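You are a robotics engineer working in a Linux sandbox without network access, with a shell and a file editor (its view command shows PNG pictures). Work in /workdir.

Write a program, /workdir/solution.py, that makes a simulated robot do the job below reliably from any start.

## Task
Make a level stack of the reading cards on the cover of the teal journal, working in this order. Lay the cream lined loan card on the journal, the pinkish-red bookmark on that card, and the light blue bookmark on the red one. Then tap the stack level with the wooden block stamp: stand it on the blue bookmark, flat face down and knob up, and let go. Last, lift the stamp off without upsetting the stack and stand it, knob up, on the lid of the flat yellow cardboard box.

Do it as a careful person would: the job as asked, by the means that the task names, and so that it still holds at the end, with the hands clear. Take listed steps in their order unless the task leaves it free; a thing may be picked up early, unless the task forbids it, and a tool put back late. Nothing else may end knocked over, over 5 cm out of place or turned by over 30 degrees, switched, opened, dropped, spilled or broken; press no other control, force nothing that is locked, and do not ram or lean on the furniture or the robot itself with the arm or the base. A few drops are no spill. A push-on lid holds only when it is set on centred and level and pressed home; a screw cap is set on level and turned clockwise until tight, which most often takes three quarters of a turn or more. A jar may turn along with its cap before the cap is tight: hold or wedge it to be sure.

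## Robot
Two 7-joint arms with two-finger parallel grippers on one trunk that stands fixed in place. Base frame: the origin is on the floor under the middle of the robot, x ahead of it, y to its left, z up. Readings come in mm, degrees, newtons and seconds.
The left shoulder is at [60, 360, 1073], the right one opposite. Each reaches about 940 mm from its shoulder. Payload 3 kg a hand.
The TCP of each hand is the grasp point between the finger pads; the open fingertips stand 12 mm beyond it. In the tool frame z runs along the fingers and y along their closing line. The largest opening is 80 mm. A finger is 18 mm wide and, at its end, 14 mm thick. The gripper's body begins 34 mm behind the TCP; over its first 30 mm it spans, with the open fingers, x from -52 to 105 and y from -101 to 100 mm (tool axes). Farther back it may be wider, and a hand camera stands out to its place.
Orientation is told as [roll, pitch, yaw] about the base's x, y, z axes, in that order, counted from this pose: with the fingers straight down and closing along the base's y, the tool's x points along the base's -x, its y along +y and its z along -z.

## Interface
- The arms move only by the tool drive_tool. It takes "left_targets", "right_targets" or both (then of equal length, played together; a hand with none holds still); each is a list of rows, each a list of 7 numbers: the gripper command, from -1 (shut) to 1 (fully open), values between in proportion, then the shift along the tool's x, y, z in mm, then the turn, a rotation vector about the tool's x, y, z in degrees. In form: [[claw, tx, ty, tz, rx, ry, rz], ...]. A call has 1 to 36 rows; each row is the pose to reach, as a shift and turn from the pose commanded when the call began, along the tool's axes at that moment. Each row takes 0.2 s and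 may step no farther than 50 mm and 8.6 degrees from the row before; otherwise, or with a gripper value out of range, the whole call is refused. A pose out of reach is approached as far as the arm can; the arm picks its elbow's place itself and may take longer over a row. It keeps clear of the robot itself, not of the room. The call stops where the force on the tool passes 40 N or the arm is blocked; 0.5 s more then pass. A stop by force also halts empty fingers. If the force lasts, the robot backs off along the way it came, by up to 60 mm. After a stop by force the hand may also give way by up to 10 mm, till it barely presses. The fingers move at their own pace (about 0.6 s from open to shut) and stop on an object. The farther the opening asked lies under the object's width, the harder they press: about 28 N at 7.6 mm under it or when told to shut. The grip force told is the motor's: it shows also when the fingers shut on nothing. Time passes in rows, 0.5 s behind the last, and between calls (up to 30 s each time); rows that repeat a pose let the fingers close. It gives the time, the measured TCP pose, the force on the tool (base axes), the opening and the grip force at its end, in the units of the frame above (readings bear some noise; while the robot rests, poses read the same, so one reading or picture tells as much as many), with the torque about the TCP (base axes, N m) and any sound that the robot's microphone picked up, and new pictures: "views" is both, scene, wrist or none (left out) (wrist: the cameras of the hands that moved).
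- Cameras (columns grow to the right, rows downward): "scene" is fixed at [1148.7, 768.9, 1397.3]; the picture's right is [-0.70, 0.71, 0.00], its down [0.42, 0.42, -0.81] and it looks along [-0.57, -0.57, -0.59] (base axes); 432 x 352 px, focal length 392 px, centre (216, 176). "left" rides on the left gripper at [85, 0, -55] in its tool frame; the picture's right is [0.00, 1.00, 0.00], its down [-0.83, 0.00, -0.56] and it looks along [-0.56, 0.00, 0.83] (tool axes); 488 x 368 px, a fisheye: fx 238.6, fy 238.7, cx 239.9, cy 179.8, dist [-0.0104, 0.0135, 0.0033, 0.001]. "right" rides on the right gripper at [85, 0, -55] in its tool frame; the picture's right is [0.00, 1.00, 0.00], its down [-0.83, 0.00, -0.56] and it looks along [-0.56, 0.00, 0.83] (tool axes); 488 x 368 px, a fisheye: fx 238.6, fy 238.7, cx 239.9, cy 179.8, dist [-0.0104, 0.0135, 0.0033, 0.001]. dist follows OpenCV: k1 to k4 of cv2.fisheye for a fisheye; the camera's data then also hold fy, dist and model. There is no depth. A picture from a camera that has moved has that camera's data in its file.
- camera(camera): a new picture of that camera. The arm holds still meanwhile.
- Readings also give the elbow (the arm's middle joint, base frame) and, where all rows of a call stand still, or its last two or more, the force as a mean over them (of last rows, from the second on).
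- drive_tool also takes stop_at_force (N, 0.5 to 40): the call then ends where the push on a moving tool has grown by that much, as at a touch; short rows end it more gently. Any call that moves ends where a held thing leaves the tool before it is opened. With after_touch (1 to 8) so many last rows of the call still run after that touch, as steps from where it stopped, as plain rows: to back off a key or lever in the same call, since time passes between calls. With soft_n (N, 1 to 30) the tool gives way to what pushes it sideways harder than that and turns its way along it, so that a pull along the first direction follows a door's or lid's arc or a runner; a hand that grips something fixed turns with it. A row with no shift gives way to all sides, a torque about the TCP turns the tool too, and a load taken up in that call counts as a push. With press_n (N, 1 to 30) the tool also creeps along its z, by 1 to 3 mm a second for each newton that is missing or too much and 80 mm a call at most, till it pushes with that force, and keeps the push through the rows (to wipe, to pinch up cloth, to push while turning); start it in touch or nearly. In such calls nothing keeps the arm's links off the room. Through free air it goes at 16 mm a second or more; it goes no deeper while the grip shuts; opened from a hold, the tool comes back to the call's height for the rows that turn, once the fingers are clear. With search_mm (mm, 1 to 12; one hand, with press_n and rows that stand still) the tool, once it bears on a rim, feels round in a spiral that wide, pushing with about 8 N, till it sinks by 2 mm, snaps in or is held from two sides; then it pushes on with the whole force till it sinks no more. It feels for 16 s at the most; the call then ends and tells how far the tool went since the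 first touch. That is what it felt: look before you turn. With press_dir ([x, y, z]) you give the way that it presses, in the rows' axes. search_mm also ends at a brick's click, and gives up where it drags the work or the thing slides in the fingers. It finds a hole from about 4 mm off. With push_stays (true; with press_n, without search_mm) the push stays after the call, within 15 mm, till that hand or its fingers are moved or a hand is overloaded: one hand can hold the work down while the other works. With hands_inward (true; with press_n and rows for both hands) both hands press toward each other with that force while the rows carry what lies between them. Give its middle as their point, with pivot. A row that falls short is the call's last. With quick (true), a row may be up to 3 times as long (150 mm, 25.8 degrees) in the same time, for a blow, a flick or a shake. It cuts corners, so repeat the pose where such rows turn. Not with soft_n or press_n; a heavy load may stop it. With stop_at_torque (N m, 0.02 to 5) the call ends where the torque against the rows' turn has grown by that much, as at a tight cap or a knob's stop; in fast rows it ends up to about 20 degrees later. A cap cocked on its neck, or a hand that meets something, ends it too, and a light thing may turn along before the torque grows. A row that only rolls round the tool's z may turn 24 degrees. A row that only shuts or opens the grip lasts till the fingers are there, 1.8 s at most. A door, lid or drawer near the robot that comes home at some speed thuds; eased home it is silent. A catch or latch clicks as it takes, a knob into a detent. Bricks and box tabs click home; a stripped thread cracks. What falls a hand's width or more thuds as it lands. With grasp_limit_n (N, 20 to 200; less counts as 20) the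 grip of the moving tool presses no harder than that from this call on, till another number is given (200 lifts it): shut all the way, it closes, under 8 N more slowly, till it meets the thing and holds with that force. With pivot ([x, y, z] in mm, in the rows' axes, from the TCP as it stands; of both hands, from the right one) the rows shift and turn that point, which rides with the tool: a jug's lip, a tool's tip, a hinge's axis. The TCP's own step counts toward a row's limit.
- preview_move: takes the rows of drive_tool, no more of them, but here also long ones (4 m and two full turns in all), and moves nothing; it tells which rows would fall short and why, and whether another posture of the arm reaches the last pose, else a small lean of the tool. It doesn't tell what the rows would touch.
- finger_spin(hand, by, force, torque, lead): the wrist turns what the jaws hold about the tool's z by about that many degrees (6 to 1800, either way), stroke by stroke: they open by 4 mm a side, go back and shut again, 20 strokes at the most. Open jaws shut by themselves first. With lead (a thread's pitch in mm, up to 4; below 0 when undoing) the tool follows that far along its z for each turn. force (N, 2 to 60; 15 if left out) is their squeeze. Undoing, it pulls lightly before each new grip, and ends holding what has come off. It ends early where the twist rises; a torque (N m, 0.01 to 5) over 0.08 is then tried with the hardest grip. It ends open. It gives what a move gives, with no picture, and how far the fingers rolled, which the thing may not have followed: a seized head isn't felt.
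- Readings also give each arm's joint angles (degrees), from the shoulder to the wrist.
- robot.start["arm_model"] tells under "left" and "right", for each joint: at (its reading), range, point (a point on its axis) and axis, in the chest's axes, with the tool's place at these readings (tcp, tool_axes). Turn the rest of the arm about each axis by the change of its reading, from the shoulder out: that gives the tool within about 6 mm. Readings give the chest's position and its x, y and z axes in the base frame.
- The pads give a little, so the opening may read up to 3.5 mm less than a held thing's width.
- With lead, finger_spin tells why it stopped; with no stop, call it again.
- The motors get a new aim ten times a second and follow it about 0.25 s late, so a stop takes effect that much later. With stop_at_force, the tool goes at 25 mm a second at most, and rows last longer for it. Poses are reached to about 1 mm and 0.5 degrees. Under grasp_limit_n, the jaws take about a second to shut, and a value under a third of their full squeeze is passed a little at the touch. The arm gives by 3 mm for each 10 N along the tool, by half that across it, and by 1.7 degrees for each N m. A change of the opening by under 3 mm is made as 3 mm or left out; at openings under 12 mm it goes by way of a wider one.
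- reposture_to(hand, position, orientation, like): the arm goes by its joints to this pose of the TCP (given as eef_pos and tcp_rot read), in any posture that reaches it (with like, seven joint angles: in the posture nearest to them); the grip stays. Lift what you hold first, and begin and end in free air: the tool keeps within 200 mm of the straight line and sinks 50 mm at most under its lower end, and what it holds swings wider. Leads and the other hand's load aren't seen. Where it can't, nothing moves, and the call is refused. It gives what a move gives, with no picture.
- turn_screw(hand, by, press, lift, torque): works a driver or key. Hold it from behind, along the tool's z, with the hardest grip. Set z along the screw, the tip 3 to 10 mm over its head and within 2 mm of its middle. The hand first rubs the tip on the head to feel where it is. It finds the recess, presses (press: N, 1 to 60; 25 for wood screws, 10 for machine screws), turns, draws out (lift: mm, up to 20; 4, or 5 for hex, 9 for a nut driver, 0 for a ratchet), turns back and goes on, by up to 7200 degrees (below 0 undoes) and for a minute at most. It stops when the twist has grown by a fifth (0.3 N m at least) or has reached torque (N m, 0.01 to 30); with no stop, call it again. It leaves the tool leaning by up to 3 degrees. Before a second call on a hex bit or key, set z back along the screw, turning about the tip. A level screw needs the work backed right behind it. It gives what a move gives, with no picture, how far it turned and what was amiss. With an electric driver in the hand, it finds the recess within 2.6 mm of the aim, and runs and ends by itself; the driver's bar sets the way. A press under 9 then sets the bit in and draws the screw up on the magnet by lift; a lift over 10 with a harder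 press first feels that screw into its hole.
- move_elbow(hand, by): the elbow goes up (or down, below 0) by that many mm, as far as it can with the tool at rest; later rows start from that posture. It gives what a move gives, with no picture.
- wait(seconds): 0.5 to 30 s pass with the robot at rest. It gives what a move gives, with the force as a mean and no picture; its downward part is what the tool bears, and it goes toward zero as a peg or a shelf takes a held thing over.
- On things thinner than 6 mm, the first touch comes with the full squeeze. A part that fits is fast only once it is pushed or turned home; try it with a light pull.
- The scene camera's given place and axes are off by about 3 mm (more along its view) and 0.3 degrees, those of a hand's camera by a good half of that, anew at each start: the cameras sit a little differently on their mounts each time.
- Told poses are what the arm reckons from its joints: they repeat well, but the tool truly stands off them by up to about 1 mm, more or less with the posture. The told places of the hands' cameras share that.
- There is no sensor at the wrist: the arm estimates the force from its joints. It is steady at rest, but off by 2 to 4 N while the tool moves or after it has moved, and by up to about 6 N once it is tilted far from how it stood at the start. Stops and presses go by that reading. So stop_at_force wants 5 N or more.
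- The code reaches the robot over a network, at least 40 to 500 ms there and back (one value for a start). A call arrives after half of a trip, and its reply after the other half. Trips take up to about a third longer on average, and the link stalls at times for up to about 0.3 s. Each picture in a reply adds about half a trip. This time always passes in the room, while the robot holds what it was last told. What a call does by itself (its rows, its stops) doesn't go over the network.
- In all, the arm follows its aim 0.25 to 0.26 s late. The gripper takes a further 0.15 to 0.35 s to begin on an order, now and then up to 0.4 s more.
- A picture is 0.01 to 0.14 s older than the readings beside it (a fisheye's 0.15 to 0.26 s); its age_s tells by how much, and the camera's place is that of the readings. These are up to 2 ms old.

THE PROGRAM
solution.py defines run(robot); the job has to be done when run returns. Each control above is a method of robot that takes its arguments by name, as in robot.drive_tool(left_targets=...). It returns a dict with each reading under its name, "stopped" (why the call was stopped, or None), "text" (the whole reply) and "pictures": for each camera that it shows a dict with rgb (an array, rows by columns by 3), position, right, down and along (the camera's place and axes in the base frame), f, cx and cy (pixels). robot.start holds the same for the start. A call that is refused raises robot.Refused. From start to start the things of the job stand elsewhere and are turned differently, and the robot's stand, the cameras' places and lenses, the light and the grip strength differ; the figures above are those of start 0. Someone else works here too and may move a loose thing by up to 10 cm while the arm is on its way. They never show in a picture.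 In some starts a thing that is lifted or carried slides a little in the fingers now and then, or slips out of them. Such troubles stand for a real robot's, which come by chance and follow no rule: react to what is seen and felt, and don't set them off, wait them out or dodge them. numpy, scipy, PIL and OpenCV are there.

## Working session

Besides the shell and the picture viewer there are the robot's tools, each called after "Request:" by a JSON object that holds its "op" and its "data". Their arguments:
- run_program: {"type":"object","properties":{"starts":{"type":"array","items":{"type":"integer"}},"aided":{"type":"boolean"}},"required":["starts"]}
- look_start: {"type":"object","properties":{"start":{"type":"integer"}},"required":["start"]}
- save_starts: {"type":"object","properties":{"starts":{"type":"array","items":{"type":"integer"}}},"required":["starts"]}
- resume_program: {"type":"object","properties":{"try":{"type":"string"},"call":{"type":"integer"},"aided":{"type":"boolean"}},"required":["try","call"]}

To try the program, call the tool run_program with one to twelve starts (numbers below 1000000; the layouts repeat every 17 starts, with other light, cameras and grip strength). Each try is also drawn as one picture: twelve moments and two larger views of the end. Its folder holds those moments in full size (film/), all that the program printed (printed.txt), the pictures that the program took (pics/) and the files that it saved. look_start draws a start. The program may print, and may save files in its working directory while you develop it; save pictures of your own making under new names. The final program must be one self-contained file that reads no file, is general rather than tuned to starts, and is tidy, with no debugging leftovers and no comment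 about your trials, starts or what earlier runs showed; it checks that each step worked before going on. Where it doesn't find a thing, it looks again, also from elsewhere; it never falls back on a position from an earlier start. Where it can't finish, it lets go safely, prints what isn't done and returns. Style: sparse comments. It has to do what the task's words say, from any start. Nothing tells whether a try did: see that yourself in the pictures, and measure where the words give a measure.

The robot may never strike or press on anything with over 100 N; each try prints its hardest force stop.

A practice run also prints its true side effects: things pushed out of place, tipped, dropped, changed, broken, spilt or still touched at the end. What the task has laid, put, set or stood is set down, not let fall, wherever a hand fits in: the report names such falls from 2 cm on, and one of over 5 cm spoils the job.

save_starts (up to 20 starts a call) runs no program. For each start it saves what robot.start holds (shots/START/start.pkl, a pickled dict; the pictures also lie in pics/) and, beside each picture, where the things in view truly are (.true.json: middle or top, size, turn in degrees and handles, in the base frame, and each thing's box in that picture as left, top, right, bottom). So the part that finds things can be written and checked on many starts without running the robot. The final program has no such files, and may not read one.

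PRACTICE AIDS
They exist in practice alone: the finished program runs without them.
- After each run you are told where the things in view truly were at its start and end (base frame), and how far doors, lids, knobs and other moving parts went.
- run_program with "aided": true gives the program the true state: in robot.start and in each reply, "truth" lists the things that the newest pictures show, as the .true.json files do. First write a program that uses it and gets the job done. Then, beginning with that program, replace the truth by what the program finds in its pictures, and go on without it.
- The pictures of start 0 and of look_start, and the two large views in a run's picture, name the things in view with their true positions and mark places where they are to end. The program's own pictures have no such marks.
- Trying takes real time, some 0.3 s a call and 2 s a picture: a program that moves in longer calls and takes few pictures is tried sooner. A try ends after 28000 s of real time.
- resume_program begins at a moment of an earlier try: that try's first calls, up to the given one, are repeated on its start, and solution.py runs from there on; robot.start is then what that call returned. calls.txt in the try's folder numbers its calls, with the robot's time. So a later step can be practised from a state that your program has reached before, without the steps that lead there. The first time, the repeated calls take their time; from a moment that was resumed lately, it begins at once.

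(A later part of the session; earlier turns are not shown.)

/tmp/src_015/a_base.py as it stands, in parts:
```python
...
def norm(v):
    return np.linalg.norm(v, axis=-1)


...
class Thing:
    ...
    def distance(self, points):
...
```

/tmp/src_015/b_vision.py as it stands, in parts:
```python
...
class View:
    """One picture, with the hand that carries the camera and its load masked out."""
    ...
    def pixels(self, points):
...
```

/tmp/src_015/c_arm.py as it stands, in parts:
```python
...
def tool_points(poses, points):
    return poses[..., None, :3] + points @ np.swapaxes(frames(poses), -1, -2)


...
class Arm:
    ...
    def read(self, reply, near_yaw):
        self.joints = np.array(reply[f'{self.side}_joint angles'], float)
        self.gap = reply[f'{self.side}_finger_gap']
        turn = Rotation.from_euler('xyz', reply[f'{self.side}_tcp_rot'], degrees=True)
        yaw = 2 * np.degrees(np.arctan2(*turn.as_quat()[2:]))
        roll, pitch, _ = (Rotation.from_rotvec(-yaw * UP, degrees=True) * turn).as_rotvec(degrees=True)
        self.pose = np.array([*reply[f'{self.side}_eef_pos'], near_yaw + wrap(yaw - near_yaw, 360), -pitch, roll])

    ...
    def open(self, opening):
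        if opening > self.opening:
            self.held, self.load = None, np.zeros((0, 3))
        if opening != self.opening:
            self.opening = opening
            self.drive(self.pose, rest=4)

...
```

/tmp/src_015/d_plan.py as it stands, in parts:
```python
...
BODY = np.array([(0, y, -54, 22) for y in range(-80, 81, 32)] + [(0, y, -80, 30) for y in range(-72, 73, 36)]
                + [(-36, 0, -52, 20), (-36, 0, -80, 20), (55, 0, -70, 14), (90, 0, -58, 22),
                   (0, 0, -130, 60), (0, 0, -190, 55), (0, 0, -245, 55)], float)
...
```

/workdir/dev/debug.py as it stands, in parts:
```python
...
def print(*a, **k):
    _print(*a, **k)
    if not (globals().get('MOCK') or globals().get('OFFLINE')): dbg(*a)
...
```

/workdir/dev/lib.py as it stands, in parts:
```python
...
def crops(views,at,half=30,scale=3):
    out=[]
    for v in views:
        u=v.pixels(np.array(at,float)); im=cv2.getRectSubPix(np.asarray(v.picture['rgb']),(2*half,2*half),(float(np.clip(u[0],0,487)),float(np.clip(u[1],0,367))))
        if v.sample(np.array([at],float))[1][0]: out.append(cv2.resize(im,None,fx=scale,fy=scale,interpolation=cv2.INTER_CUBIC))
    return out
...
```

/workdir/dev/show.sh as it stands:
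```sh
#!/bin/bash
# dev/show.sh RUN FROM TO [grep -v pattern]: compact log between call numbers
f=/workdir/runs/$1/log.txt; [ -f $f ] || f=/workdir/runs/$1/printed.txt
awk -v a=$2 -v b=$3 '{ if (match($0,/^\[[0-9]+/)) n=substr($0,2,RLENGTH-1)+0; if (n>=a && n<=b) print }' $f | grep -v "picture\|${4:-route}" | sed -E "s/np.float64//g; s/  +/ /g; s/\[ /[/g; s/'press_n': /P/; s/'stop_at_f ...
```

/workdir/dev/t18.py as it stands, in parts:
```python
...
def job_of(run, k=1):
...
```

View /workdir/runs/015_start47/film.png

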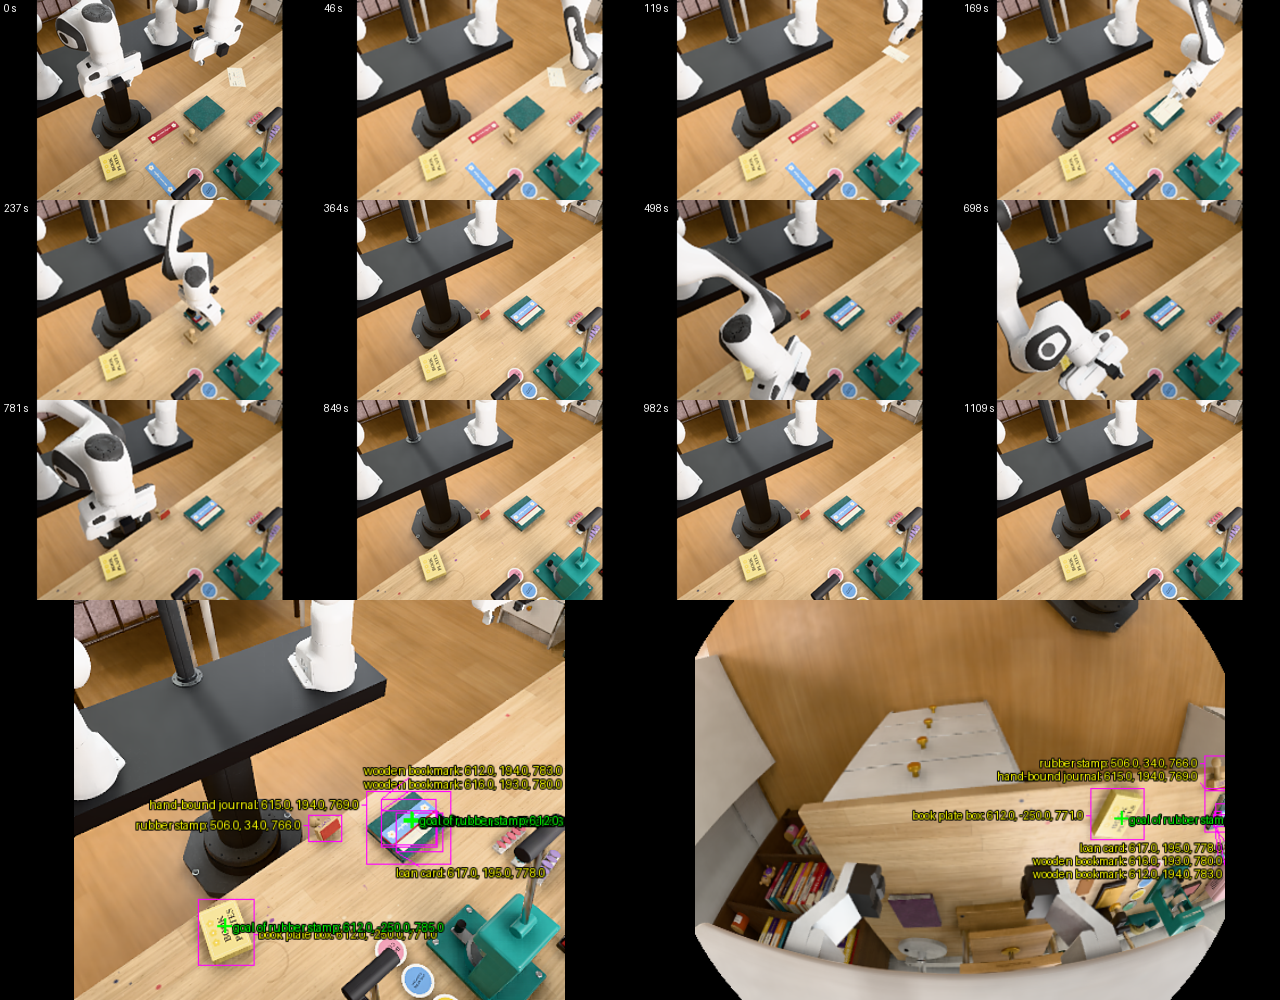

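```bash
cd /workdir && for f in runs/0{08,12,13,15}_*/; do l=$f/log.txt; [ -f $l ] || l=$f/printed.txt; grep -n 'slipped from' $l | cut -d: -f1 | while read n; do echo "== $f $(sed -n ${n}p $l | cut -c1-60)"; sed -n "$((n-4)),$((n-1))p" $l | grep -v 'picture' | sed -E 's/  +/ /g; s/ q \[[^]]*\]//; s/: the held.*//' | cut -c1-130 | tail -2;  w=$(sed -n ${n}p $l | sed -E 's/.*the (\w+) slipped.*/\1/'); tail -n +$n $l | grep -E "\] (fallen )?(flat )?$w [0-9]" | head -4 | sed -E 's/  +/ /g' | sort -k4,5 | tr '\n' ';' | cut -c1-260; echo; done; done
```

```text
== runs/008_start28/ Setback: the blue slipped from the fingers
[215 424s] route 1 [[578.0, -77.0, 798.0, 35.0], [611.0, 83.0, 806.0, 22.0], [644.0, 243.0, 814.0, 8.0]] 22.0 79.0
[216 428s] l 21 [643.6 242.9 813.8 7.9 -0. 0.1] gap 25.1 F [ 0 0 -1] stopped in row 21 (left hand)
[239 460s] flat blue 0.64 0.89 [644.1 234.6 777.9] 8.2;[239 460s] flat blue 0.68 0.93 [643.6 234.7 781.7] 8.3;[258 494s] flat blue 0.76 0.98 [644.3 235. 781.7] 8.5;[262 512s] flat blue 0.84 1.0 [644.8 237.5 781.7] 8.7;

== runs/012_start38/ [133 288s] Setback: the blue slipped from the fingers
[132 285s] route 1 [[694.0, -172.0, 800.0, -64.0], [671.0, 8.0, 807.0, -78.0], [647.0, 187.0, 815.0, -92.0]] 22.7 54.0
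[133 288s] l 12 [674.5 -27.7 805.7 -75. 14.7 -0.2] gap 0.0 F [ 0 0 -1] stopped in row 10 (left hand)
[189 385s] flat blue 0.62 0.71 [654.2 154.4 760.1] 90.9;[189 385s] flat blue 0.74 0.97 [660.2 157.4 760.1] 91.2;[156 322s] flat blue 0.88 0.99 [679. -63.7 760.1] 107.8;[159 336s] flat blue 0.89 1.0 [679.5 -62.4 760.1] 107.9;

== runs/012_start38/ [166 350s] Setback: the blue slipped from the fingers
[165 346s] route 1 [[679.0, -62.0, 798.0, -72.0], [663.0, 60.0, 805.0, -82.0], [646.0, 182.0, 813.0, -91.0]] 23.6 55.0
[166 350s] l 17 [645.2 182.4 813. -91.5 0.3 0.4] gap 25.0 F [ 1 0 -1] stopped in row 16 (left hand)
[189 385s] flat blue 0.62 0.71 [654.2 154.4 760.1] 90.9;[189 385s] flat blue 0.74 0.97 [660.2 157.4 760.1] 91.2;[189 385s] flat blue 0.79 0.91 [650.8 149.6 760.1] 90.2;[189 385s] flat blue 0.83 0.89 [651.4 163. 760.1] 91.0;

== runs/012_start42/ [106 238s] Setback: the red slipped from the fingers
[105 235s] route 1 [[675.0, -36.0, 797.0, -60.0], [666.0, 73.0, 804.0, -28.0], [656.0, 183.0, 810.0, 4.0]] 22.0 65.0
[106 238s] l 15 [656.8 182.7 811.2 3.9 -0.1 -0.2] gap 0.0 F [ 0 -1 0] stopped in row 15 (left hand)
[129 272s] flat red 0.51 0.52 [ 852. -722.6 760. ] -1.4;[129 272s] flat red 0.77 0.89 [669. 164.1 760. ] 3.0;[129 272s] flat red 0.8 0.91 [659. 170.7 760. ] 3.5;[129 272s] flat red 0.81 0.97 [665.1 168.8 760. ] 2.9;

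== runs/012_start43/ [147 314s] Setback: the blue slipped from the fingers
[146 312s] in hand -0.2 2.3 -0.0 was [ 0. 0. 12. 0. 0. 0.]
[147 314s] r 1 [689.2 -30.3 809.9 65.2 0.1 0.1] gap 0.0 F [-1 0 2] stopped in row 1 (right hand)
[170 352s] flat blue 0.48 0.49 [700.1 -27.3 760.3] 65.2;[170 352s] flat blue 0.54 0.52 [704.2 -39.4 760.3] 64.2;[170 352s] flat blue 0.66 0.58 [695.6 -53. 760.3] 64.8;[170 352s] flat blue 0.7 0.53 [697.2 -41.7 760.3] 65.1;

== runs/012_start43/ [180 378s] Setback: the stamp slipped from the fingers
[179 376s] route 1 [[739.0, 307.0, 846.0, 73.0], [715.0, 137.0, 855.0, 17.0], [691.0, -34.0, 865.0, -40.0]] 23.7 69.0
[180 378s] l 12 [719.9 173.1 853.3 28.5 0.4 0.3] gap 0.0 F [-1 -1 1] stopped in row 9 (left hand)
[203 415s] stamp 0.47 [724.5 215.5 760.3 159. ];[206 426s] stamp 0.53 [724.5 217. 760.3 160. ];[219 450s] stamp 0.61 [689. -33.1 784.6 60. ];[223 466s] stamp 0.66 [686.7 -35.4 784.6 61. ];

== runs/012_start43/ [228 478s] Setback: the stamp slipped from the fingers
[227 475s] route 1 [[688.0, -34.0, 870.0, -44.0], [657.0, -253.0, 866.0, -37.0], [626.0, -473.0, 862.0, -31.0]] 24.1 103.0
[228 478s] r 14 [ 655.2 -259.2 865.9 -37.2 0.1 0.2] gap 0.0 F [-1 1 1] stopped in row 14 (right hand)
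[251 516s] stamp 0.13 [734.4 -90.5 784.6 66. ];[251 516s] stamp 0.16 [ 725.5 -107.2 777.8 66. ];[251 516s] stamp 0.19 [ 547.9 -487.2 782.3 87. ];[251 516s] stamp 0.26 [ 893.5 -257.5 760.3 1. ];

== runs/013_start45/ [110 241s] Setback: the red slipped from the fingers
[109 239s] route 150 [[642.0, 114.0, 810.0, -206.0], [643.0, 180.0, 810.0, -186.0], [644.0, 246.0, 810.0, -166.0]] 21.3 76.0
[110 241s] l 11 [ 644.2 201.3 810.1 -180. 0.1 0.3] gap 24.9 F [ 1 0 -2] stopped in row 7 (left hand)
[134 278s] flat red 0.53 0.42 [ 972.8 -691.9 759.6] 96.0;[134 278s] flat red 0.55 0.49 [ 848.3 -699.2 759.6] 96.0;[134 278s] flat red 0.62 0.61 [643.9 172.5 759.6] -0.8;[134 278s] flat red 0.93 0.95 [651.4 169.9 759.6] 0.1;

== runs/013_start46/ [131 291s] Setback: the blue slipped from the fingers
[130 289s] route 1 [[756.0, -107.0, 798.0, 85.0], [706.0, 6.0, 806.0, 124.0], [655.0, 118.0, 814.0, 164.0]] 21.7 29.0
[131 291s] r 17 [740.7 -73.9 800. 97.3 -0. 0. ] gap 0.0 F [ 1 1 -1] stopped in row 4 (right hand)
[154 330s] flat blue 0.84 0.98 [ 752.7 -146.1 760.3] 86.7;[157 342s] flat blue 0.84 1.0 [ 754.2 -145.2 760.3] 86.8;[154 330s] flat blue 0.96 0.98 [ 752.7 -146.1 760.3] 86.7;[157 342s] flat blue 0.96 1.0 [ 754.2 -145.2 760.3] 86.8;

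== runs/013_start51/ [121 236s] Setback: the blue slipped from the fingers
[120 234s] route 1 [[604.0, -246.0, 800.0, -65.0], [624.0, -11.0, 808.0, -56.0], [645.0, 224.0, 815.0, -47.0]] 23.4 121.0
[121 236s] l 14 [ 613. -136.7 803.4 -60.6 15. -0.1] gap 0.0 F [1 0 1] stopped in row 7 (left hand)
[158 303s] flat blue 0.73 0.5 [675. 191.3 800.5] 133.4;[145 272s] flat blue 0.77 0.97 [ 628.6 -211. 760.2] 116.3;[149 286s] flat blue 0.83 1.0 [ 627. -209.2 760.2] 116.8;[149 286s] flat blue 0.95 1.0 [ 627. -209.2 760.2] 116.8;

== runs/013_start52/ [100 217s] Setback: the blue slipped from the fingers
[99 215s] route 1 [[588.0, -192.0, 796.0, -52.0], [591.0, -63.0, 804.0, -59.0], [595.0, 66.0, 813.0, -65.0]] 22.0 124.0
[100 217s] l 17 [ 591.5 -105. 801.9 -56.8 0.1 -0.2] gap 4.0 F [1 0 0] stopped in row 6 (left hand)
[159 326s] flat blue 0.75 0.7 [ 604.6 -131.9 759.4] 123.1;[128 273s] flat blue 0.89 1.0 [ 592.9 -130.5 759.4] 124.4;[124 258s] flat blue 0.92 1.0 [ 591.2 -129.6 759.4] 124.5;[128 273s] flat blue 1.01 1.0 [ 592.9 -130.5 759.4] 124.4;

== runs/013_start52/ [135 286s] Setback: the blue slipped from the fingers
[134 285s] route 150 [[592.0, -130.0, 813.0, 124.0], [593.0, -32.0, 813.0, 119.0], [594.0, 66.0, 813.0, 114.0]] 21.4 120.0
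[135 286s] r 13 [592.6 -79.5 812.5 121.8 0.3 0.3] gap 0.0 F [0 0 0] stopped in row 4 (right hand)
[159 326s] flat blue 0.75 0.7 [ 604.6 -131.9 759.4] 123.1;[163 343s] flat blue 0.85 1.0 [ 592.6 -114.2 759.4] 123.4;[159 326s] flat blue 0.88 1.0 [ 592. -112.5 759.4] 123.2;[163 343s] flat blue 0.97 1.0 [ 592.7 -114.3 759.4] 123.4;

== runs/013_start52/ [171 361s] Setback: the blue slipped from the fingers
[170 359s] l 17 [ 593.2 -18. 804.4 -145.6 -0.2 0. ] gap 34.8 F [1 0 0] 
[171 361s] l 16 [594. 42.4 810.4 -87.6 0.3 -0.1] gap 0.0 F [ 0 -1 0] stopped in row 11 (left hand)
[194 403s] flat blue 0.45 0.65 [865. -76. 759.4] 106.7;[194 403s] flat blue 0.47 0.78 [904.4 -85.2 759.4] 45.6;[194 403s] flat blue 0.63 0.58 [589.8 28.8 759.4] 84.0;[194 403s] flat blue 0.84 0.89 [598.4 25.7 759.4] 82.5;

== runs/015_start45/ [97 220s] Setback: the blue slipped from the fingers
[96 216s] route 1 [[579.0, -76.0, 797.0, 35.0], [609.0, 85.0, 805.0, 24.0], [640.0, 245.0, 813.0, 13.0]] 22.0 80.0
[97 220s] l 21 [634. 205.6 812.6 15.6 0.1 0.1] gap 0.0 F [ 1 1 -1] stopped in row 17 (left hand)
[123 255s] flat blue 0.46 0.49 [633.8 167.3 759.7] 26.9;[123 255s] flat blue 0.47 0.52 [631.1 177.3 759.7] 15.4;[123 255s] flat blue 0.64 0.6 [636.8 172.9 759.7] 9.3;[123 255s] flat blue 0.72 0.69 [631.5 174.6 759.7] 12.3;

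== runs/015_start47/ [159 327s] Setback: the stamp slipped from the fingers
[158 324s] route 1 [[612.0, 194.0, 869.0, -65.0], [612.0, -29.0, 866.0, -59.0], [613.0, -253.0, 862.0, -53.0]] 24.0 144.0
[159 327s] l 14 [613.7 20.9 867.7 -60.4 15.1 0.1] gap 0.0 F [0 2 1] stopped in row 11 (left hand)
[185 364s] stamp 0.02 [661.6 230.7 784.5 102. ];[188 377s] stamp 0.28 [ 899.5 -185.5 760.2 7. ];[185 364s] stamp 0.4 [ 882.5 -160.5 760.2 3. ];[190 380s] stamp 0.43 [ 888.5 -158.5 760.2 4. ];

== runs/015_start55/ [167 383s] Setback: the stamp slipped from the fingers
[166 381s] r 17 [ 651. -134.8 865.7 -2.4 0.1 -0.1] gap 24.2 F [ 2 -2 0] 
[167 383s] r 16 [ 656.2 -275.3 864. 0.3 0.2 0. ] gap 0.0 F [2 0 0] stopped in row 8 (right hand)
[194 423s] stamp 0.11 [693.5 155.6 784. 89. ];[194 423s] stamp 0.13 [ 711.1 -405.4 781.7 92. ];[194 423s] stamp 0.17 [701.2 159.7 777.2 87. ];[194 423s] stamp 0.33 [ 880. -175.5 759.7 4. ];

== runs/015_start56/ [55 131s] Setback: the card slipped from the fingers
[54 126s] route 1 [[496.0, 550.0, 859.0, 68.0], [535.0, 387.0, 859.0, 36.0], [575.0, 225.0, 858.0, 5.0]] 23.3 160.0
[55 131s] l 21 [573.5 224.2 857.7 4.7 0.2 -58.1] gap 0.0 F [2 2 0] stopped in row 21 (left hand)
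[82 172s] flat card 0.45 0.32 [613.1 103.5 759.8] 7.6;[82 172s] flat card 0.49 0.27 [603.7 108. 759.8] 57.4;[82 172s] flat card 0.51 0.31 [594.2 127.6 759.8] 79.6;[82 172s] flat card 0.66 0.48 [591.9 126.4 759.8] 97.9;

== runs/015_start58/ [142 347s] Setback: the stamp slipped from the fingers
[141 345s] r 16 [676.5 -93.8 865. 22.1 15.1 0.4] gap 23.4 F [ 2 0 -2] 
[142 347s] r 15 [ 688. -193.1 865.6 25.4 15.1 -0.2] gap 0.0 F [ 2 3 -1] stopped in row 6 (right hand)
[169 392s] stamp 0.09 [687.5 142.8 785.2 79. ];[169 392s] stamp 0.13 [697.1 133.9 778.4 82. ];[169 392s] stamp 0.17 [ 715.5 -410.9 782.9 44. ];[169 392s] stamp 0.27 [ 895. -154.5 760.9 15. ];

== runs/015_start65/ [156 314s] Setback: the stamp slipped from the fingers
[155 313s] route 1 [[649.0, 277.0, 869.0, -98.0], [682.0, 100.0, 865.0, -78.0], [716.0, -77.0, 862.0, -58.0]] 23.5 83.0
[156 314s] l 12 [649.2 277.4 870.1 -98. 14.9 0.1] gap 0.0 F [4 1 3] stopped in row 1 (left hand)
[182 352s] stamp 0.55 [631.8 281.2 784.1 67. ];[199 388s] stamp 0.61 [715.3 -75.6 781.8 27. ];[185 364s] stamp 0.64 [632.8 280.7 784.1 66. ];
```

```bash
cd /workdir && python3 - <<'EOF'
from PIL import Image
a=[Image.open(f'runs/015_start{s}/film.png') for s in (55,45)]
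o=Image.new('RGB',(1280,800))
for i,x in enumerate(a): o.paste(x.crop((0,600,1280,1000)),(0,400*i))
o.save('/tmp/two.png')
EOF
```

```text
(no output)
```

View /tmp/two.png

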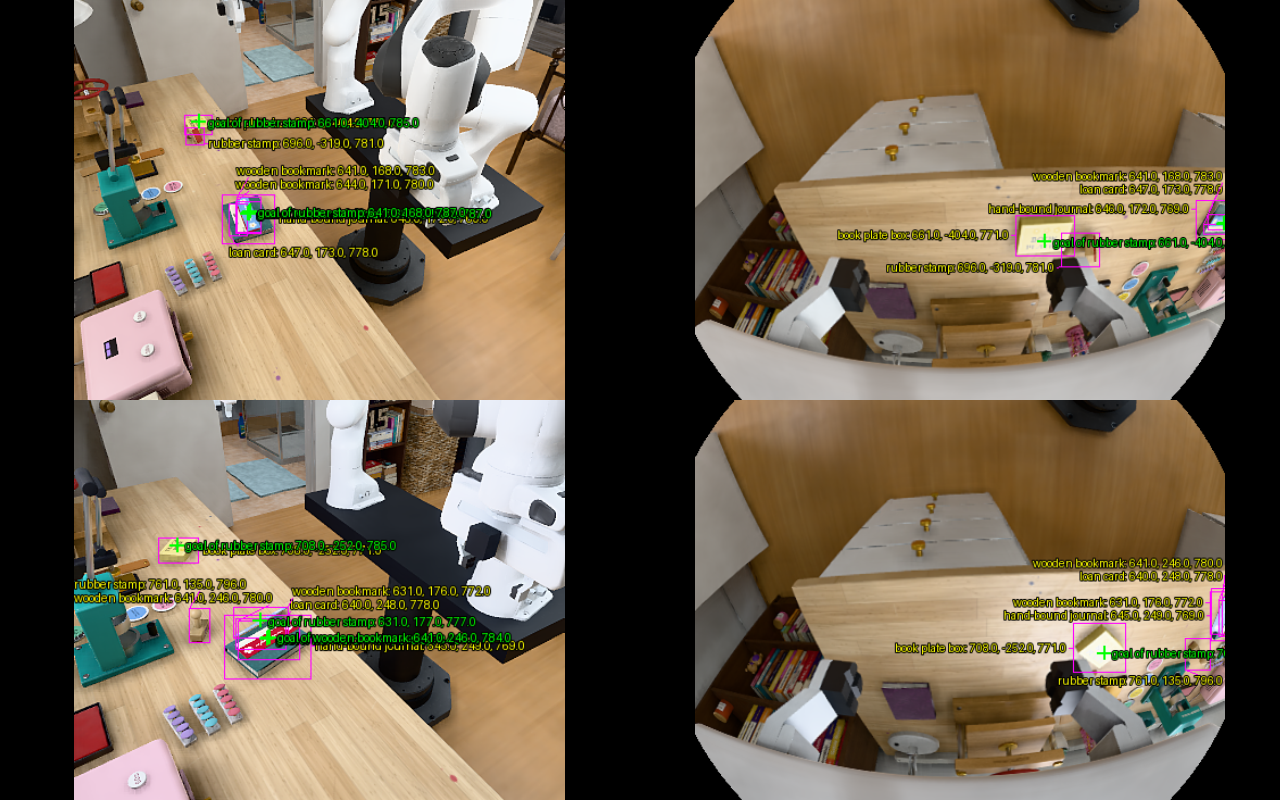

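```bash
cd /workdir && dev/show.sh 015_start45 122 146 '10[56]0\|1049\|1059\|11[01]\|1069\|107' | grep -v 'flat \(box\|journal\|red\|card\)' | head -40; cat dev/t18.py; cat dev/t13.py; cat dev/looks.py; python3 - <<'EOF'
import sys,pickle,glob
OFFLINE=True
for f in sorted(glob.glob('/workdir/src/*.py')) + ['/workdir/dev/debug.py']: exec(open(f).read())
rows=[]
for s,k,p in ((45,2,(631,176,772)),(55,3,(696,-319,781)),(47,2,(506,34,766))):
    pics=pickle.load(open(f'runs/015_start{s}/views{k}.pkl','rb'))[:-1]
    vs=sorted([View(x) for x in pics],key=lambda v:norm(v.eye-p))[:6]
    row=[]
    for v in vs:
        c=v.pixels(np.array(p,float)); row.append(cv2.resize(cv2.getRectSubPix(np.asarray(v.picture['rgb']),(110,110),tuple(map(float,c))),None,fx=2,fy=2,interpolation=cv2.INTER_CUBIC))
    rows.append(np.hstack(row))
cv2.imwrite('/tmp/crops.png',np.vstack(rows)[...,::-1])
EOF
```

```text
[123] stamp 0.54 [761.5 133 759.7 56 ]
[123] flat blue 0.47 0.52 [631.1 177.3 759.7] 15.4
[123] flat blue 0.64 0.6 [636.8 172.9 759.7] 9.3
[123] flat blue 0.72 0.69 [631.5 174.6 759.7] 12.3
[123] flat blue 0.46 0.49 [633.8 167.3 759.7] 26.9
[123] flat blue 0.43 0.66 [842.1 6.8 759.7] 146.1
[123] flat blue 0.55 0.89 [856.3 21.2 759.7] 122.1
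[123] flat blue 0.42 0.64 [924.5 3.6 759.7] 30.0
[123] flat blue 0.5 0.61 [631.9 175.5 759.7] 16.2
[123] flat blue 0.48 0.4 [630.1 180.9 759.7] 176.2
[123] flat blue 0.47 0.34 [952.5 136.1 759.7] 11.8
[123] flat blue 0.46 0.4 [648.4 201.6 759.7] 42.6
[123] flat blue 0.52 0.51 [964.9 156.1 759.7] 57.1
[123] flat blue 0.45 0.47 [637.3 173.3 759.7] 17.4
[123] flat blue 0.43 0.37 [965.1 180.1 759.7] 59.7
[123] flat blue 0.6 0.59 [645.5 176.8 759.7] 16.7
[123] flat blue 0.48 0.68 [868.9 -49.3 759.7] 80.7
[123] flat blue 0.47 0.49 [690.4 221.9 759.7] 54.0
[123] flat blue 0.6 0.48 [628.5 177.1 777.2] 9.0
[123] flat blue 0.68 0.56 [632.2 171.7 777.2] 16.5
[123] flat blue 0.43 0.61 [625.9 188.1 777.2] 15.6
[123] flat blue 0.5 0.55 [625.1 183 777.2] 13.6
[123] flat blue 0.48 0.57 [624.7 170.8 777.2] 30.1
[123] flat blue 0.6 0.51 [664.2 173.1 777.2] 53.3
[123] Setback: not found: blue
[136] r 6 [619.7 -230.3 1068.8 -0.2 -0.1 0.2] gap 79.9 F [-1 -1 0] q [-29 6 44 113 -5 63 17] 
[144] stamp 0.55 [762 132.5 759.7 59 ]
[144] flat blue 0.43 0.51 [631.1 177 759.7] 15.8
[144] flat blue 0.52 0.65 [636.8 169.8 759.7] 25.6
[144] flat blue 0.69 0.54 [632.3 172.8 759.7] 11.0
[144] flat blue 0.5 0.76 [923.5 -24.8 759.7] 161.9
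[144] flat blue 0.46 0.77 [843.8 6.8 759.7] 144.6
[144] flat blue 0.56 0.94 [860.8 19.8 759.7] 122.7
[144] flat blue 0.54 0.55 [641.1 205.3 759.7] 13.7
[144] flat blue 0.5 0.61 [630.4 173.8 759.7] 16.0
[144] flat blue 0.49 0.74 [920.5 -10.1 759.7] -4.0
[144] flat blue 0.46 0.34 [938.3 145.5 759.7] 7.7
[144] flat blue 0.57 0.42 [684.1 198.7 759.7] 56.0
[144] flat blue 0.51 0.53 [973.3 165.4 759.7] 55.4
[144] flat blue 0.48 0.76 [632.2 171.1 759.7] 17.1
import sys; sys.path.insert(0,'/workdir/dev')
exec(open('/workdir/dev/lib.py').read())
def job_of(run, k=1):
    n=int(run.split('start')[1])%17
    class R: start=pickle.load(open(f'/workdir/shots/{n}/start.pkl','rb'))
    job=Job(R)
    pics=pickle.load(open(f'/workdir/runs/{run}/views{k}.pkl','rb'))
    def tool_of(p):
        y=p['right']; x=-0.8272*p['down']-0.5619*p['along']; z=np.cross(x,y); M=np.array([x,y,z]).T
        return p['position']-M@[85,0,-55],M,80
    views=[View(p,tool_of(p)) for p in pics[:-1]]
    job.chart(760.,views,View(pics[-1]))
    for a in job.arms:
        a.pose=a.home; a.joints=a.solve(a.home[None],a.usual_joints(a.home),30)[0][0]
    return job
if __name__=='__main__':
    job=job_of('013_start47'); d=job.desk
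    print(d.edge,d.heading)
    h=d.clutter.height
    cv2.imwrite('/workdir/dev/o.png',cv2.resize(cv2.applyColorMap((np.minimum(h,170)*1.5).astype(np.uint8)[::-1,::-1],cv2.COLORMAP_JET),None,fx=4,fy=4,interpolation=0))
    d.things['card']=Thing('card',np.array([527,613,760.]),7.)
    g=d.jutting(d.things['card'].at,7.)
    print(g, d.plan_shove(job.arms,'card',[(g,0)]))
    print(d.clutter.distance(g.outline(10)+UP/2).min())
__name__='x'; exec(open('/workdir/dev/t11.py').read())
got=[]; dbg=lambda *a: got.append(a[1:]); G=ground
def both(V,win,level,t):
    global ground
    ground=G; got.clear(); find_stamp(V,'stamp',win,level); a=got[0] if got else (0,np.zeros(4))
    def ground(*w):
        g=G(*w).reshape(-1,3); return g[norm((g-t)[:,:2])>40]
    got.clear(); find_stamp(V,'stamp',win,level); ground=G
    return a,(got[0] if got else (0,np.zeros(4)))
C=list(stamp_cases())
def close(show=True):
    R=[]
    for n,k,v,t,aim,pose in C:
        v.__dict__.pop('edges',None)
        near=norm((t-aim)[:2])<30
        a,b=both([v],square(aim,190 if t[2]<770 or not near else 140),t[2] if near else 760.,t)
        R.append((n,k,a[0] if near else np.nan,norm((a[1][:3]-t)[:2]) if near else np.nan,b[0]))
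    R=np.array(R)
    if show: print(' | '.join('%d.%d %.2f e%.0f f%.2f'%tuple(r) for r in R))
    print('true min %.2f mean %.3f err mean %.1f max %.0f false max %.2f mean %.2f'%(np.nanmin(R[:,2]),np.nanmean(R[:,2]),np.nanmean(R[:,3]),np.nanmax(R[:,3]),R[:,4].max(),R[:,4].mean()))
def far():
    for lab,V,S,T in survey_sets():
        t=np.array([*T['stamp'][0],760]); t0=time.time(); a,b=both(V,WHOLE_DESK,760.,t)
        print(lab[-2:],'%.2f e%.0f f%.2f'%(a[0],norm((a[1][:3]-t)[:2]),b[0]),b[1][:2].round(),'%.1fs'%((time.time()-t0)/2),end=' | ')
if len(sys.argv)>1: exec(sys.argv[1])
import sys,pickle,numpy as np
from PIL import Image
ims=[]
for a in sys.argv[1:]:
    if '_' in a: run=a
    else: ims.append(Image.fromarray(np.asarray(pickle.load(open(f'/workdir/runs/{run}/look{int(a):03d}.pkl','rb'))['picture']['rgb'])))
c=min(3,len(ims)); S=Image.new('RGB',(488*c,368*((len(ims)+c-1)//c)))
for k,i in enumerate(ims): S.paste(i,(488*(k%c),368*(k//c)))
S.save('/workdir/dev/o.png')
```

View /tmp/crops.png

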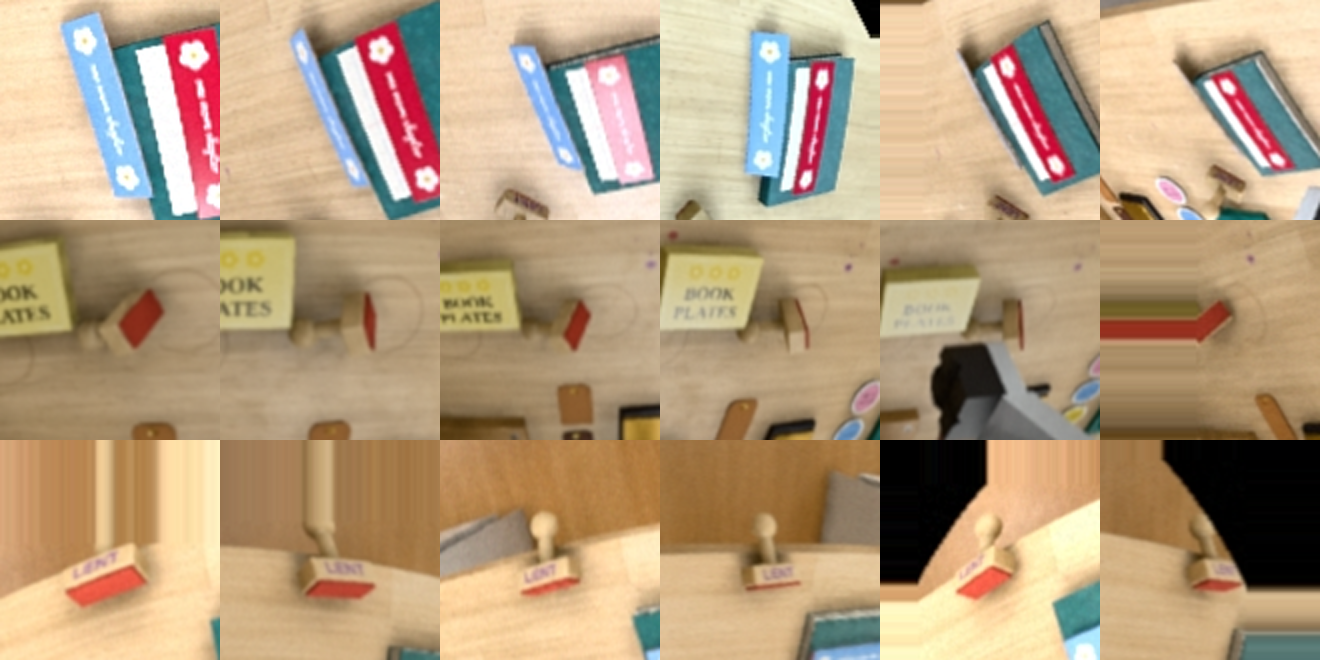

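```bash
cd /workdir
for s in 54 55 56; do l=runs/015_start$s/log.txt; n=$(grep -n 'met something' $l | head -1 | cut -d: -f1); echo == $s; sed -n "$((n-8)),$((n))p" $l | grep -v picture | sed -E 's/  +/ /g; s/ q \[[^]]*\]//' | cut -c1-150;  w=$(sed -n ${n}p $l | sed -E 's/.* //'); tail -n +$n $l | grep -E "\] (flat )?$w [0-9]" | head -3; done; grep -E 'flat (red|blue|card)|DONE|slipped' runs/015_start65/log.txt | awk '$6>0.85 || /DONE|slip/' | tail -22 | cut -c1-100; grep -B2 -A2 "press_n.*stopped" runs/015_start67/log.txt | cut -c1-250
```

```text
== 54
[59 137s] flat red 0.99 1.0 [560.5 52.1 759.7] 93.7
[59 137s] flat red 0.87 1.0 [560.4 52.1 759.7] 93.7
[59 137s] flat red 0.44 0.61 [556. 121.6 759.7] 93.6
[59 137s] plan red left 1.5 [ 0. 0. 12. 180. 0. 0.] 52 [676. -46. 778.] 82
[60 138s] l 1 [560.5 51.8 826.4 -86. -0. -0.1] gap 52.0 F [0 2 0] 
[61 141s] l 10 {'stop_at_force': 6} [560.2 52.4 777.7 -86.5 -0. -0.1] gap 52.0 F [1 2 0] 
[62 143s] l 9 {'stop_at_force': 5} [560.9 52.4 775. -86.4 -0. 0.2] gap 52.0 F [0 2 0] stopped in row 6 (left hand): the force on the tool changed by a
[63 144s] l 7 {'stop_at_force': 5} [560.4 52. 774.9 -86.3 -0. 0.4] gap 52.0 F [0 2 0] stopped in row 4 (left hand): the force on the tool changed by a
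[63 144s] Setback: the fingers met something beside the red
[89 179s] flat red 0.91 0.99 [580.5 104.6 759.7] 94.5
[89 179s] flat red 0.44 0.41 [848.4 213.1 759.7] 87.3
[93 196s] flat red 1.01 1.0 [583.1 103.1 759.7] 94.5
== 55
[108 257s] route 1 [[789.0, 142.0, 890.0, -166.0], [790.0, 143.0, 890.0, -183.0], [792.0, 144.0, 890.0, -201.0]] 0.3 51.0
[109 261s] l 9 [ 791.6 143.6 889.4 -201. -0.1 -0.4] gap 59.8 F [ 2 0 -1] 
[110 261s] stamp 0.63 [794.8 143.1 759.7 -2. ]
[111 263s] l 1 [ 794.1 142.7 875.3 -197.1 0.1 0.1] gap 59.8 F [1 0 0] 
[112 264s] l 12 {'stop_at_force': 6} [ 794.3 142.5 872.2 -197.2 -0.1 0.2] gap 59.8 F [ 1 0 -1] stopped in row 2 (left hand): the force on the tool cha
[113 266s] l 11 {'stop_at_force': 6} [ 793.8 142.8 869.4 -197. -0.7 0.1] gap 59.8 F [ 0 0 -1] stopped in row 3 (left hand): the force on the tool chan
[114 267s] l 10 {'stop_at_force': 6} [ 793.8 142.9 869.7 -197. -0.5 0. ] gap 59.8 F [-1 2 0] stopped in row 2 (left hand): the force on the tool chang
[114 267s] Setback: the fingers met something beside the stamp
[140 312s] stamp 0.55 [789.5 140.5 759.7 176. ]
[143 327s] stamp 0.64 [791.3 139.5 759.7  -3. ]
[156 352s] stamp 0.68 [638.  171.2 784.   82. ]
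== 56
[96 209s] flat red 0.93 0.97 [607.1 -40.8 759.8] 169.3
[96 209s] flat red 0.81 0.97 [607.1 -40.8 759.8] 169.3
[96 209s] flat red 0.43 0.61 [538.3 -27.9 759.8] 169.5
[96 209s] plan red left 2.1 [ 0. 0. 12. 180. 0. 0.] 52 [579. 185. 778.] 95
[97 210s] l 1 [607.1 -40.4 826.9 -10.7 -0.2 0.1] gap 52.0 F [ 0 -2 1] 
[98 213s] l 10 {'stop_at_force': 6} [607.7 -41.4 777.6 -10.7 -0.2 0.1] gap 52.0 F [ 0 -2 1] 
[99 215s] l 8 {'stop_at_force': 5} [607.2 -40.8 775.2 -10.7 -0.1 0.2] gap 52.0 F [ 0 -1 1] stopped in row 5 (left hand): the force on the tool changed
[100 216s] l 7 {'stop_at_force': 5} [607.4 -41. 775.2 -10.6 0.2 0.1] gap 52.0 F [ 0 -2 1] stopped in row 3 (left hand): the force on the tool changed 
[100 216s] Setback: the fingers met something beside the red
[127 252s] flat red 0.89 0.98 [682.2  -6.1 759.8] 169.9
[127 252s] flat red 0.53 0.52 [ 859.6 -699.5  759.8] -0.2
[127 252s] flat red 0.47 0.31 [810.7 312.2 759.8] 90.6
[85 189s] flat card 0.77 1.0 [646.1 283.5 777.3] -118.7
[85 189s] flat card 0.72 1.0 [646.1 283.5 777.3] 61.3
[87 192s] flat card 0.84 1.0 [646.3 283.5 777.3] -118.6
[87 192s] flat card 0.72 1.0 [646.3 283.5 777.3] 61.4
[95 205s] flat card 0.87 1.0 [651.4 278.2 777.3] -126.3
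[95 205s] flat card 0.8 1.0 [651.4 278.2 777.3] 53.7
[95 205s] DONE 1
[98 210s] flat red 0.99 1.0 [788.4  64.9 759.8] 106.7
[98 210s] flat red 0.87 1.0 [788.4  64.9 759.8] 106.7
[113 235s] flat red 1.02 1.0 [649.1 280.  778.1] 54.0
[113 235s] flat red 0.9 1.0 [649.2 280.  778.1] 54.0
[113 235s] DONE 2
[115 240s] flat blue 0.98 1.0 [626.1 -81.2 759.8] 85.7
[115 240s] flat blue 0.86 1.0 [626.1 -81.2 759.8] 85.7
[124 256s] flat blue 0.84 1.0 [649.6 280.2 801.5] 53.9
[131 266s] flat blue 1.02 1.0 [646.4 277.9 781.1] 54.3
[131 266s] flat blue 0.9 1.0 [646.4 277.9 781.1] 54.3
[131 266s] DONE 3
[150 302s] DONE 4
[156 314s] Setback: the stamp slipped from the fingers
[201 392s] flat blue 0.86 1.0 [633.5 278.4 781.1] 56.4
[201 392s] DONE 5
[45 98s] l 3 {'press_n': 5} [680.4 401.4 773.4  -8.5  -0.   -0.1] gap 20.0 F [-1  0  5] q [-11  40   7 109  -8  32  -7] 
[46 101s] l 13 {'press_n': 5, 'stop_at_force': 20} [646.9 448.  773.5  -8.2   0.2   0. ] gap 20.0 F [1 0 4] q [-16  36   7 116  -8  28 -11] 
[47 102s] l 12 {'press_n': 5, 'stop_at_force': 20} [646.8 448.5 773.4  -8.1   0.1  -0. ] gap 20.0 F [-1  0  1] q [-16  36   7 116  -8  28 -11] stopped in row 2 (left hand): the force on the tool passed its limit at 40 N (the readings are from after t
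[48 103s] l 2  [646.6 448.2 788.1  -8.1   0.1  -0. ] gap 20.0 F [0 0 0] q [-16  34   7 117  -8  30 -11] 
[49 104s] l 5  [646.4 448.9 843.6  -8.1   0.1  -0. ] gap 20.0 F [ 1  0 -1] q [-17  27   8 118  -6  35 -12] 
```

```bash
cd /workdir && for f in runs/0{12,13,14,15}_*/log.txt; do grep -B1 -E "press_n.*stopped" $f | sed -E "s/  +/ /g; s/ q \[[^]]*\]//; s/\(the read.*//; s/the force on the tool//; s/'press_n': /P/; s/'stop_at_force': /S/" | sed "s|^|${f:5:11} |" | cut -c1-190; done; cat runs/0{13,15}_*/log.txt | grep -c "press_n.*stop_at"; cat > /tmp/c55.py <<'EOF'
__name__='x'
exec(open('/workdir/dev/t18.py').read())
dbg=lambda *a:0
job=job_of('015_start55'); d=job.desk
pose=np.array([793.8,142.9,869.7,-197,-.5,0])
b=tool_points(pose,BODY[:,:3])
print(np.column_stack([b,d.clutter.distance(b)-BODY[:,3]]).round()[10:])
h=d.clutter.height
im=cv2.resize(cv2.applyColorMap((np.minimum(h,170)*1.5).astype(np.uint8),cv2.COLORMAP_JET),None,fx=6,fy=6,interpolation=0)
for p,r in zip(b,BODY[:,3]): cv2.circle(im,(int(p[1]+900),int(p[0]-420)),int(r),(255,255,255))
im=im[200:700,700:1300][::-1,::-1]
cv2.imwrite('/tmp/o.png',im)
EOF
OMP_NUM_THREADS=1 python3 /tmp/c55.py; grep -E '^\[11[1-4] ' runs/015_start55/log.txt | cut -c1-170; ls runs/015_start55/film; python3 - <<'EOF'
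import pickle,numpy as np
from PIL import Image
o=Image.new('RGB',(1090,500)); o.paste(Image.open('/tmp/o.png'),(0,0)); o.paste(Image.fromarray(np.asarray(pickle.load(open('/workdir/runs/015_start55/look110.pkl','rb'))['picture']['rgb'])),(600,0)); o.save('/tmp/o.png')
EOF
```

```text
012_start38 [32 69s] l 18 {P7, S20} [673.6 530.2 772.3 66.5 0.1 0. ] gap 78.3 F [ 8 -6 8] 
012_start38 [33 72s] l 18 {P7, S20} [641.2 558.1 772.2 76. -0.1 0. ] gap 80.0 F [0 1 0] stopped in row 10 (left hand):  changed by as much as was asked; the commanded pose now l
012_start43 [43 95s] l 3 {P6} [657.3 408.4 773.5 -7. 0.1 -0. ] gap 19.8 F [-2 0 8] 
012_start43 [44 99s] l 15 {P6, S20} [621.4 450.4 773.5 -6.5 0.1 0. ] gap 19.8 F [0 0 0] stopped in row 15 (left hand):  passed its limit at 40 N 
012_start49 [42 82s] l 3 {P6} [ 600.1 380.3 773.2 -161.4 0.1 0. ] gap 20.2 F [-3 -2 7] 
012_start49 [43 83s] l 21 {P6, S20} [ 600. 380.2 773.4 -161.4 0.2 0. ] gap 20.2 F [ 1 1 -3] stopped in row 2 (left hand):  passed its limit at 40 N 
013_start43 [42 90s] l 3 {P7} [650.5 391.4 773.6 -87.2 -0. 0.1] gap 79.8 F [-1 1 8] 
013_start43 [43 91s] l 13 {P7, S20} [650.9 391.7 773.8 -87.4 0.1 0. ] gap 79.6 F [ 0 -1 0] stopped in row 2 (left hand):  passed its limit at 40 N 
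013_start46 [30 64s] l 8 {S5} [708.3 427.4 773.7 19.9 0.1 -0. ] gap 79.6 F [0 1 0] stopped in row 6 (left hand):  changed by as much as was asked; the commanded pose now li
013_start46 [31 66s] l 3 {P7} [708.2 427.2 773.7 19.9 0.1 -0. ] gap 79.6 F [-1 0 2] stopped in row 3 (left hand):  passed its limit at 40 N 
013_start47 [101 193s] l 3 {P7} [526.7 613.9 773.4 97. -0. 0. ] gap 79.8 F [1 1 7] 
013_start47 [102 194s] l 5 {P7, S20} [526.8 613.9 773.5 97. -0. 0. ] gap 79.8 F [1 2 6] stopped in row 3 (left hand):  passed its limit at 40 N 
013_start47 --
013_start47 [593 970s] l 3 {P7} [526.7 612.1 773.3 -82.2 -0.1 0. ] gap 79.8 F [-1 3 8] 
013_start47 [594 972s] l 5 {P7, S20} [526.7 611.7 773.4 -83.1 -0.1 0. ] gap 79.6 F [0 1 1] stopped in row 5 (left hand):  passed its limit at 43 N 
013_start50 [71 154s] l 3 {P12} [654. 245. 790.6 -24.5 0.3 0. ] gap 79.8 F [-3 0 12] 
013_start50 [72 156s] l 17 {P12, S20} [655. 243.8 790.6 -30.6 -0.1 0. ] gap 80.1 F [-2 2 4] stopped in row 5 (left hand):  passed its limit at 63 N 
013_start50 --
013_start50 [80 166s] l 3 {P12} [653.6 244.4 790.6 -28. 0.3 0. ] gap 79.8 F [-4 -1 12] 
013_start50 [81 169s] l 13 {P12, S20} [655.5 242.2 790.8 -58.3 -0.2 0. ] gap 80.1 F [-2 1 1] stopped in row 13 (left hand):  passed its limit at 40 N 
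013_start51 [41 81s] l 3 {P7} [690. 459.2 773.6 58.8 0.1 -0. ] gap 79.7 F [1 0 6] 
013_start51 [42 82s] l 21 {P7, S20} [689.9 459.4 773.8 58.9 0.3 -0.1] gap 80.1 F [-1 1 2] stopped in row 2 (left hand):  passed its limit at 54 N 
014_start11 [69 121s] l 3 {P5} [625.6 369.1 782.5 47.5 -0. -0.3] gap 19.7 F [-1 0 2] 
014_start11 [70 123s] l 19 {P5, S20} [640.2 394.4 783.7 47.3 -0.4 -0.6] gap 19.5 F [-4 0 6] stopped in row 8 (left hand):  changed by as much as was asked; the commanded pose now li
014_start7/ [173 338s] l 3 {P5} [631.4 36.2 782.1 -36.4 0.1 -0.1] gap 20.0 F [ 0 -1 6] 
014_start7/ [174 342s] l 17 {P5, S20} [690.6 22.3 772.2 -32.1 -0.2 -0.2] gap 20.3 F [ 3 -1 1] stopped in row 16 (left hand):  changed by as much as was asked; the commanded pose now l
015_start67 [46 101s] l 13 {P5, S20} [646.9 448. 773.5 -8.2 0.2 0. ] gap 20.0 F [1 0 4] 
015_start67 [47 102s] l 12 {P5, S20} [646.8 448.5 773.4 -8.1 0.1 -0. ] gap 20.0 F [-1 0 1] stopped in row 2 (left hand):  passed its limit at 40 N 
167
[[ 772.   74.  950.  103.]
 [ 759.  154.  921.  144.]
 [ 759.  154.  949.  163.]
 [ 846.  127.  940.   95.]
 [ 879.  117.  928.   58.]
 [ 793.  143. 1000.   81.]
 [ 792.  143. 1060.   86.]
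 [ 792.  144. 1115.   86.]]
[111 263s] l 1  [ 794.1  142.7  875.3 -197.1    0.1    0.1] gap 59.8 F [1 0 0] q [  -7   60   39   64  -36   67 -166] 
[112 264s] l 12 {'stop_at_force': 6} [ 794.3  142.5  872.2 -197.2   -0.1    0.2] gap 59.8 F [ 1  0 -1] q [  -7   60   39   65  -36   66 -166] stopped in row 2 (left hand)
[113 266s] l 11 {'stop_at_force': 6} [ 793.8  142.8  869.4 -197.    -0.7    0.1] gap 59.8 F [ 0  0 -1] q [  -7   60   39   66  -37   65 -165] stopped in row 3 (left hand)
[114 267s] l 10 {'stop_at_force': 6} [ 793.8  142.9  869.7 -197.    -0.5    0. ] gap 59.8 F [-1  2  0] q [  -7   60   39   66  -36   65 -165] stopped in row 2 (left hand)
[114 267s] Setback: the fingers met something beside the stamp
00_0s.png
01_28s.png
02_100s.png
03_151s.png
04_213s.png
05_302s.png
06_449s.png
07_588s.png
08_685s.png
09_751s.png
10_856s.png
11_923s.png
```

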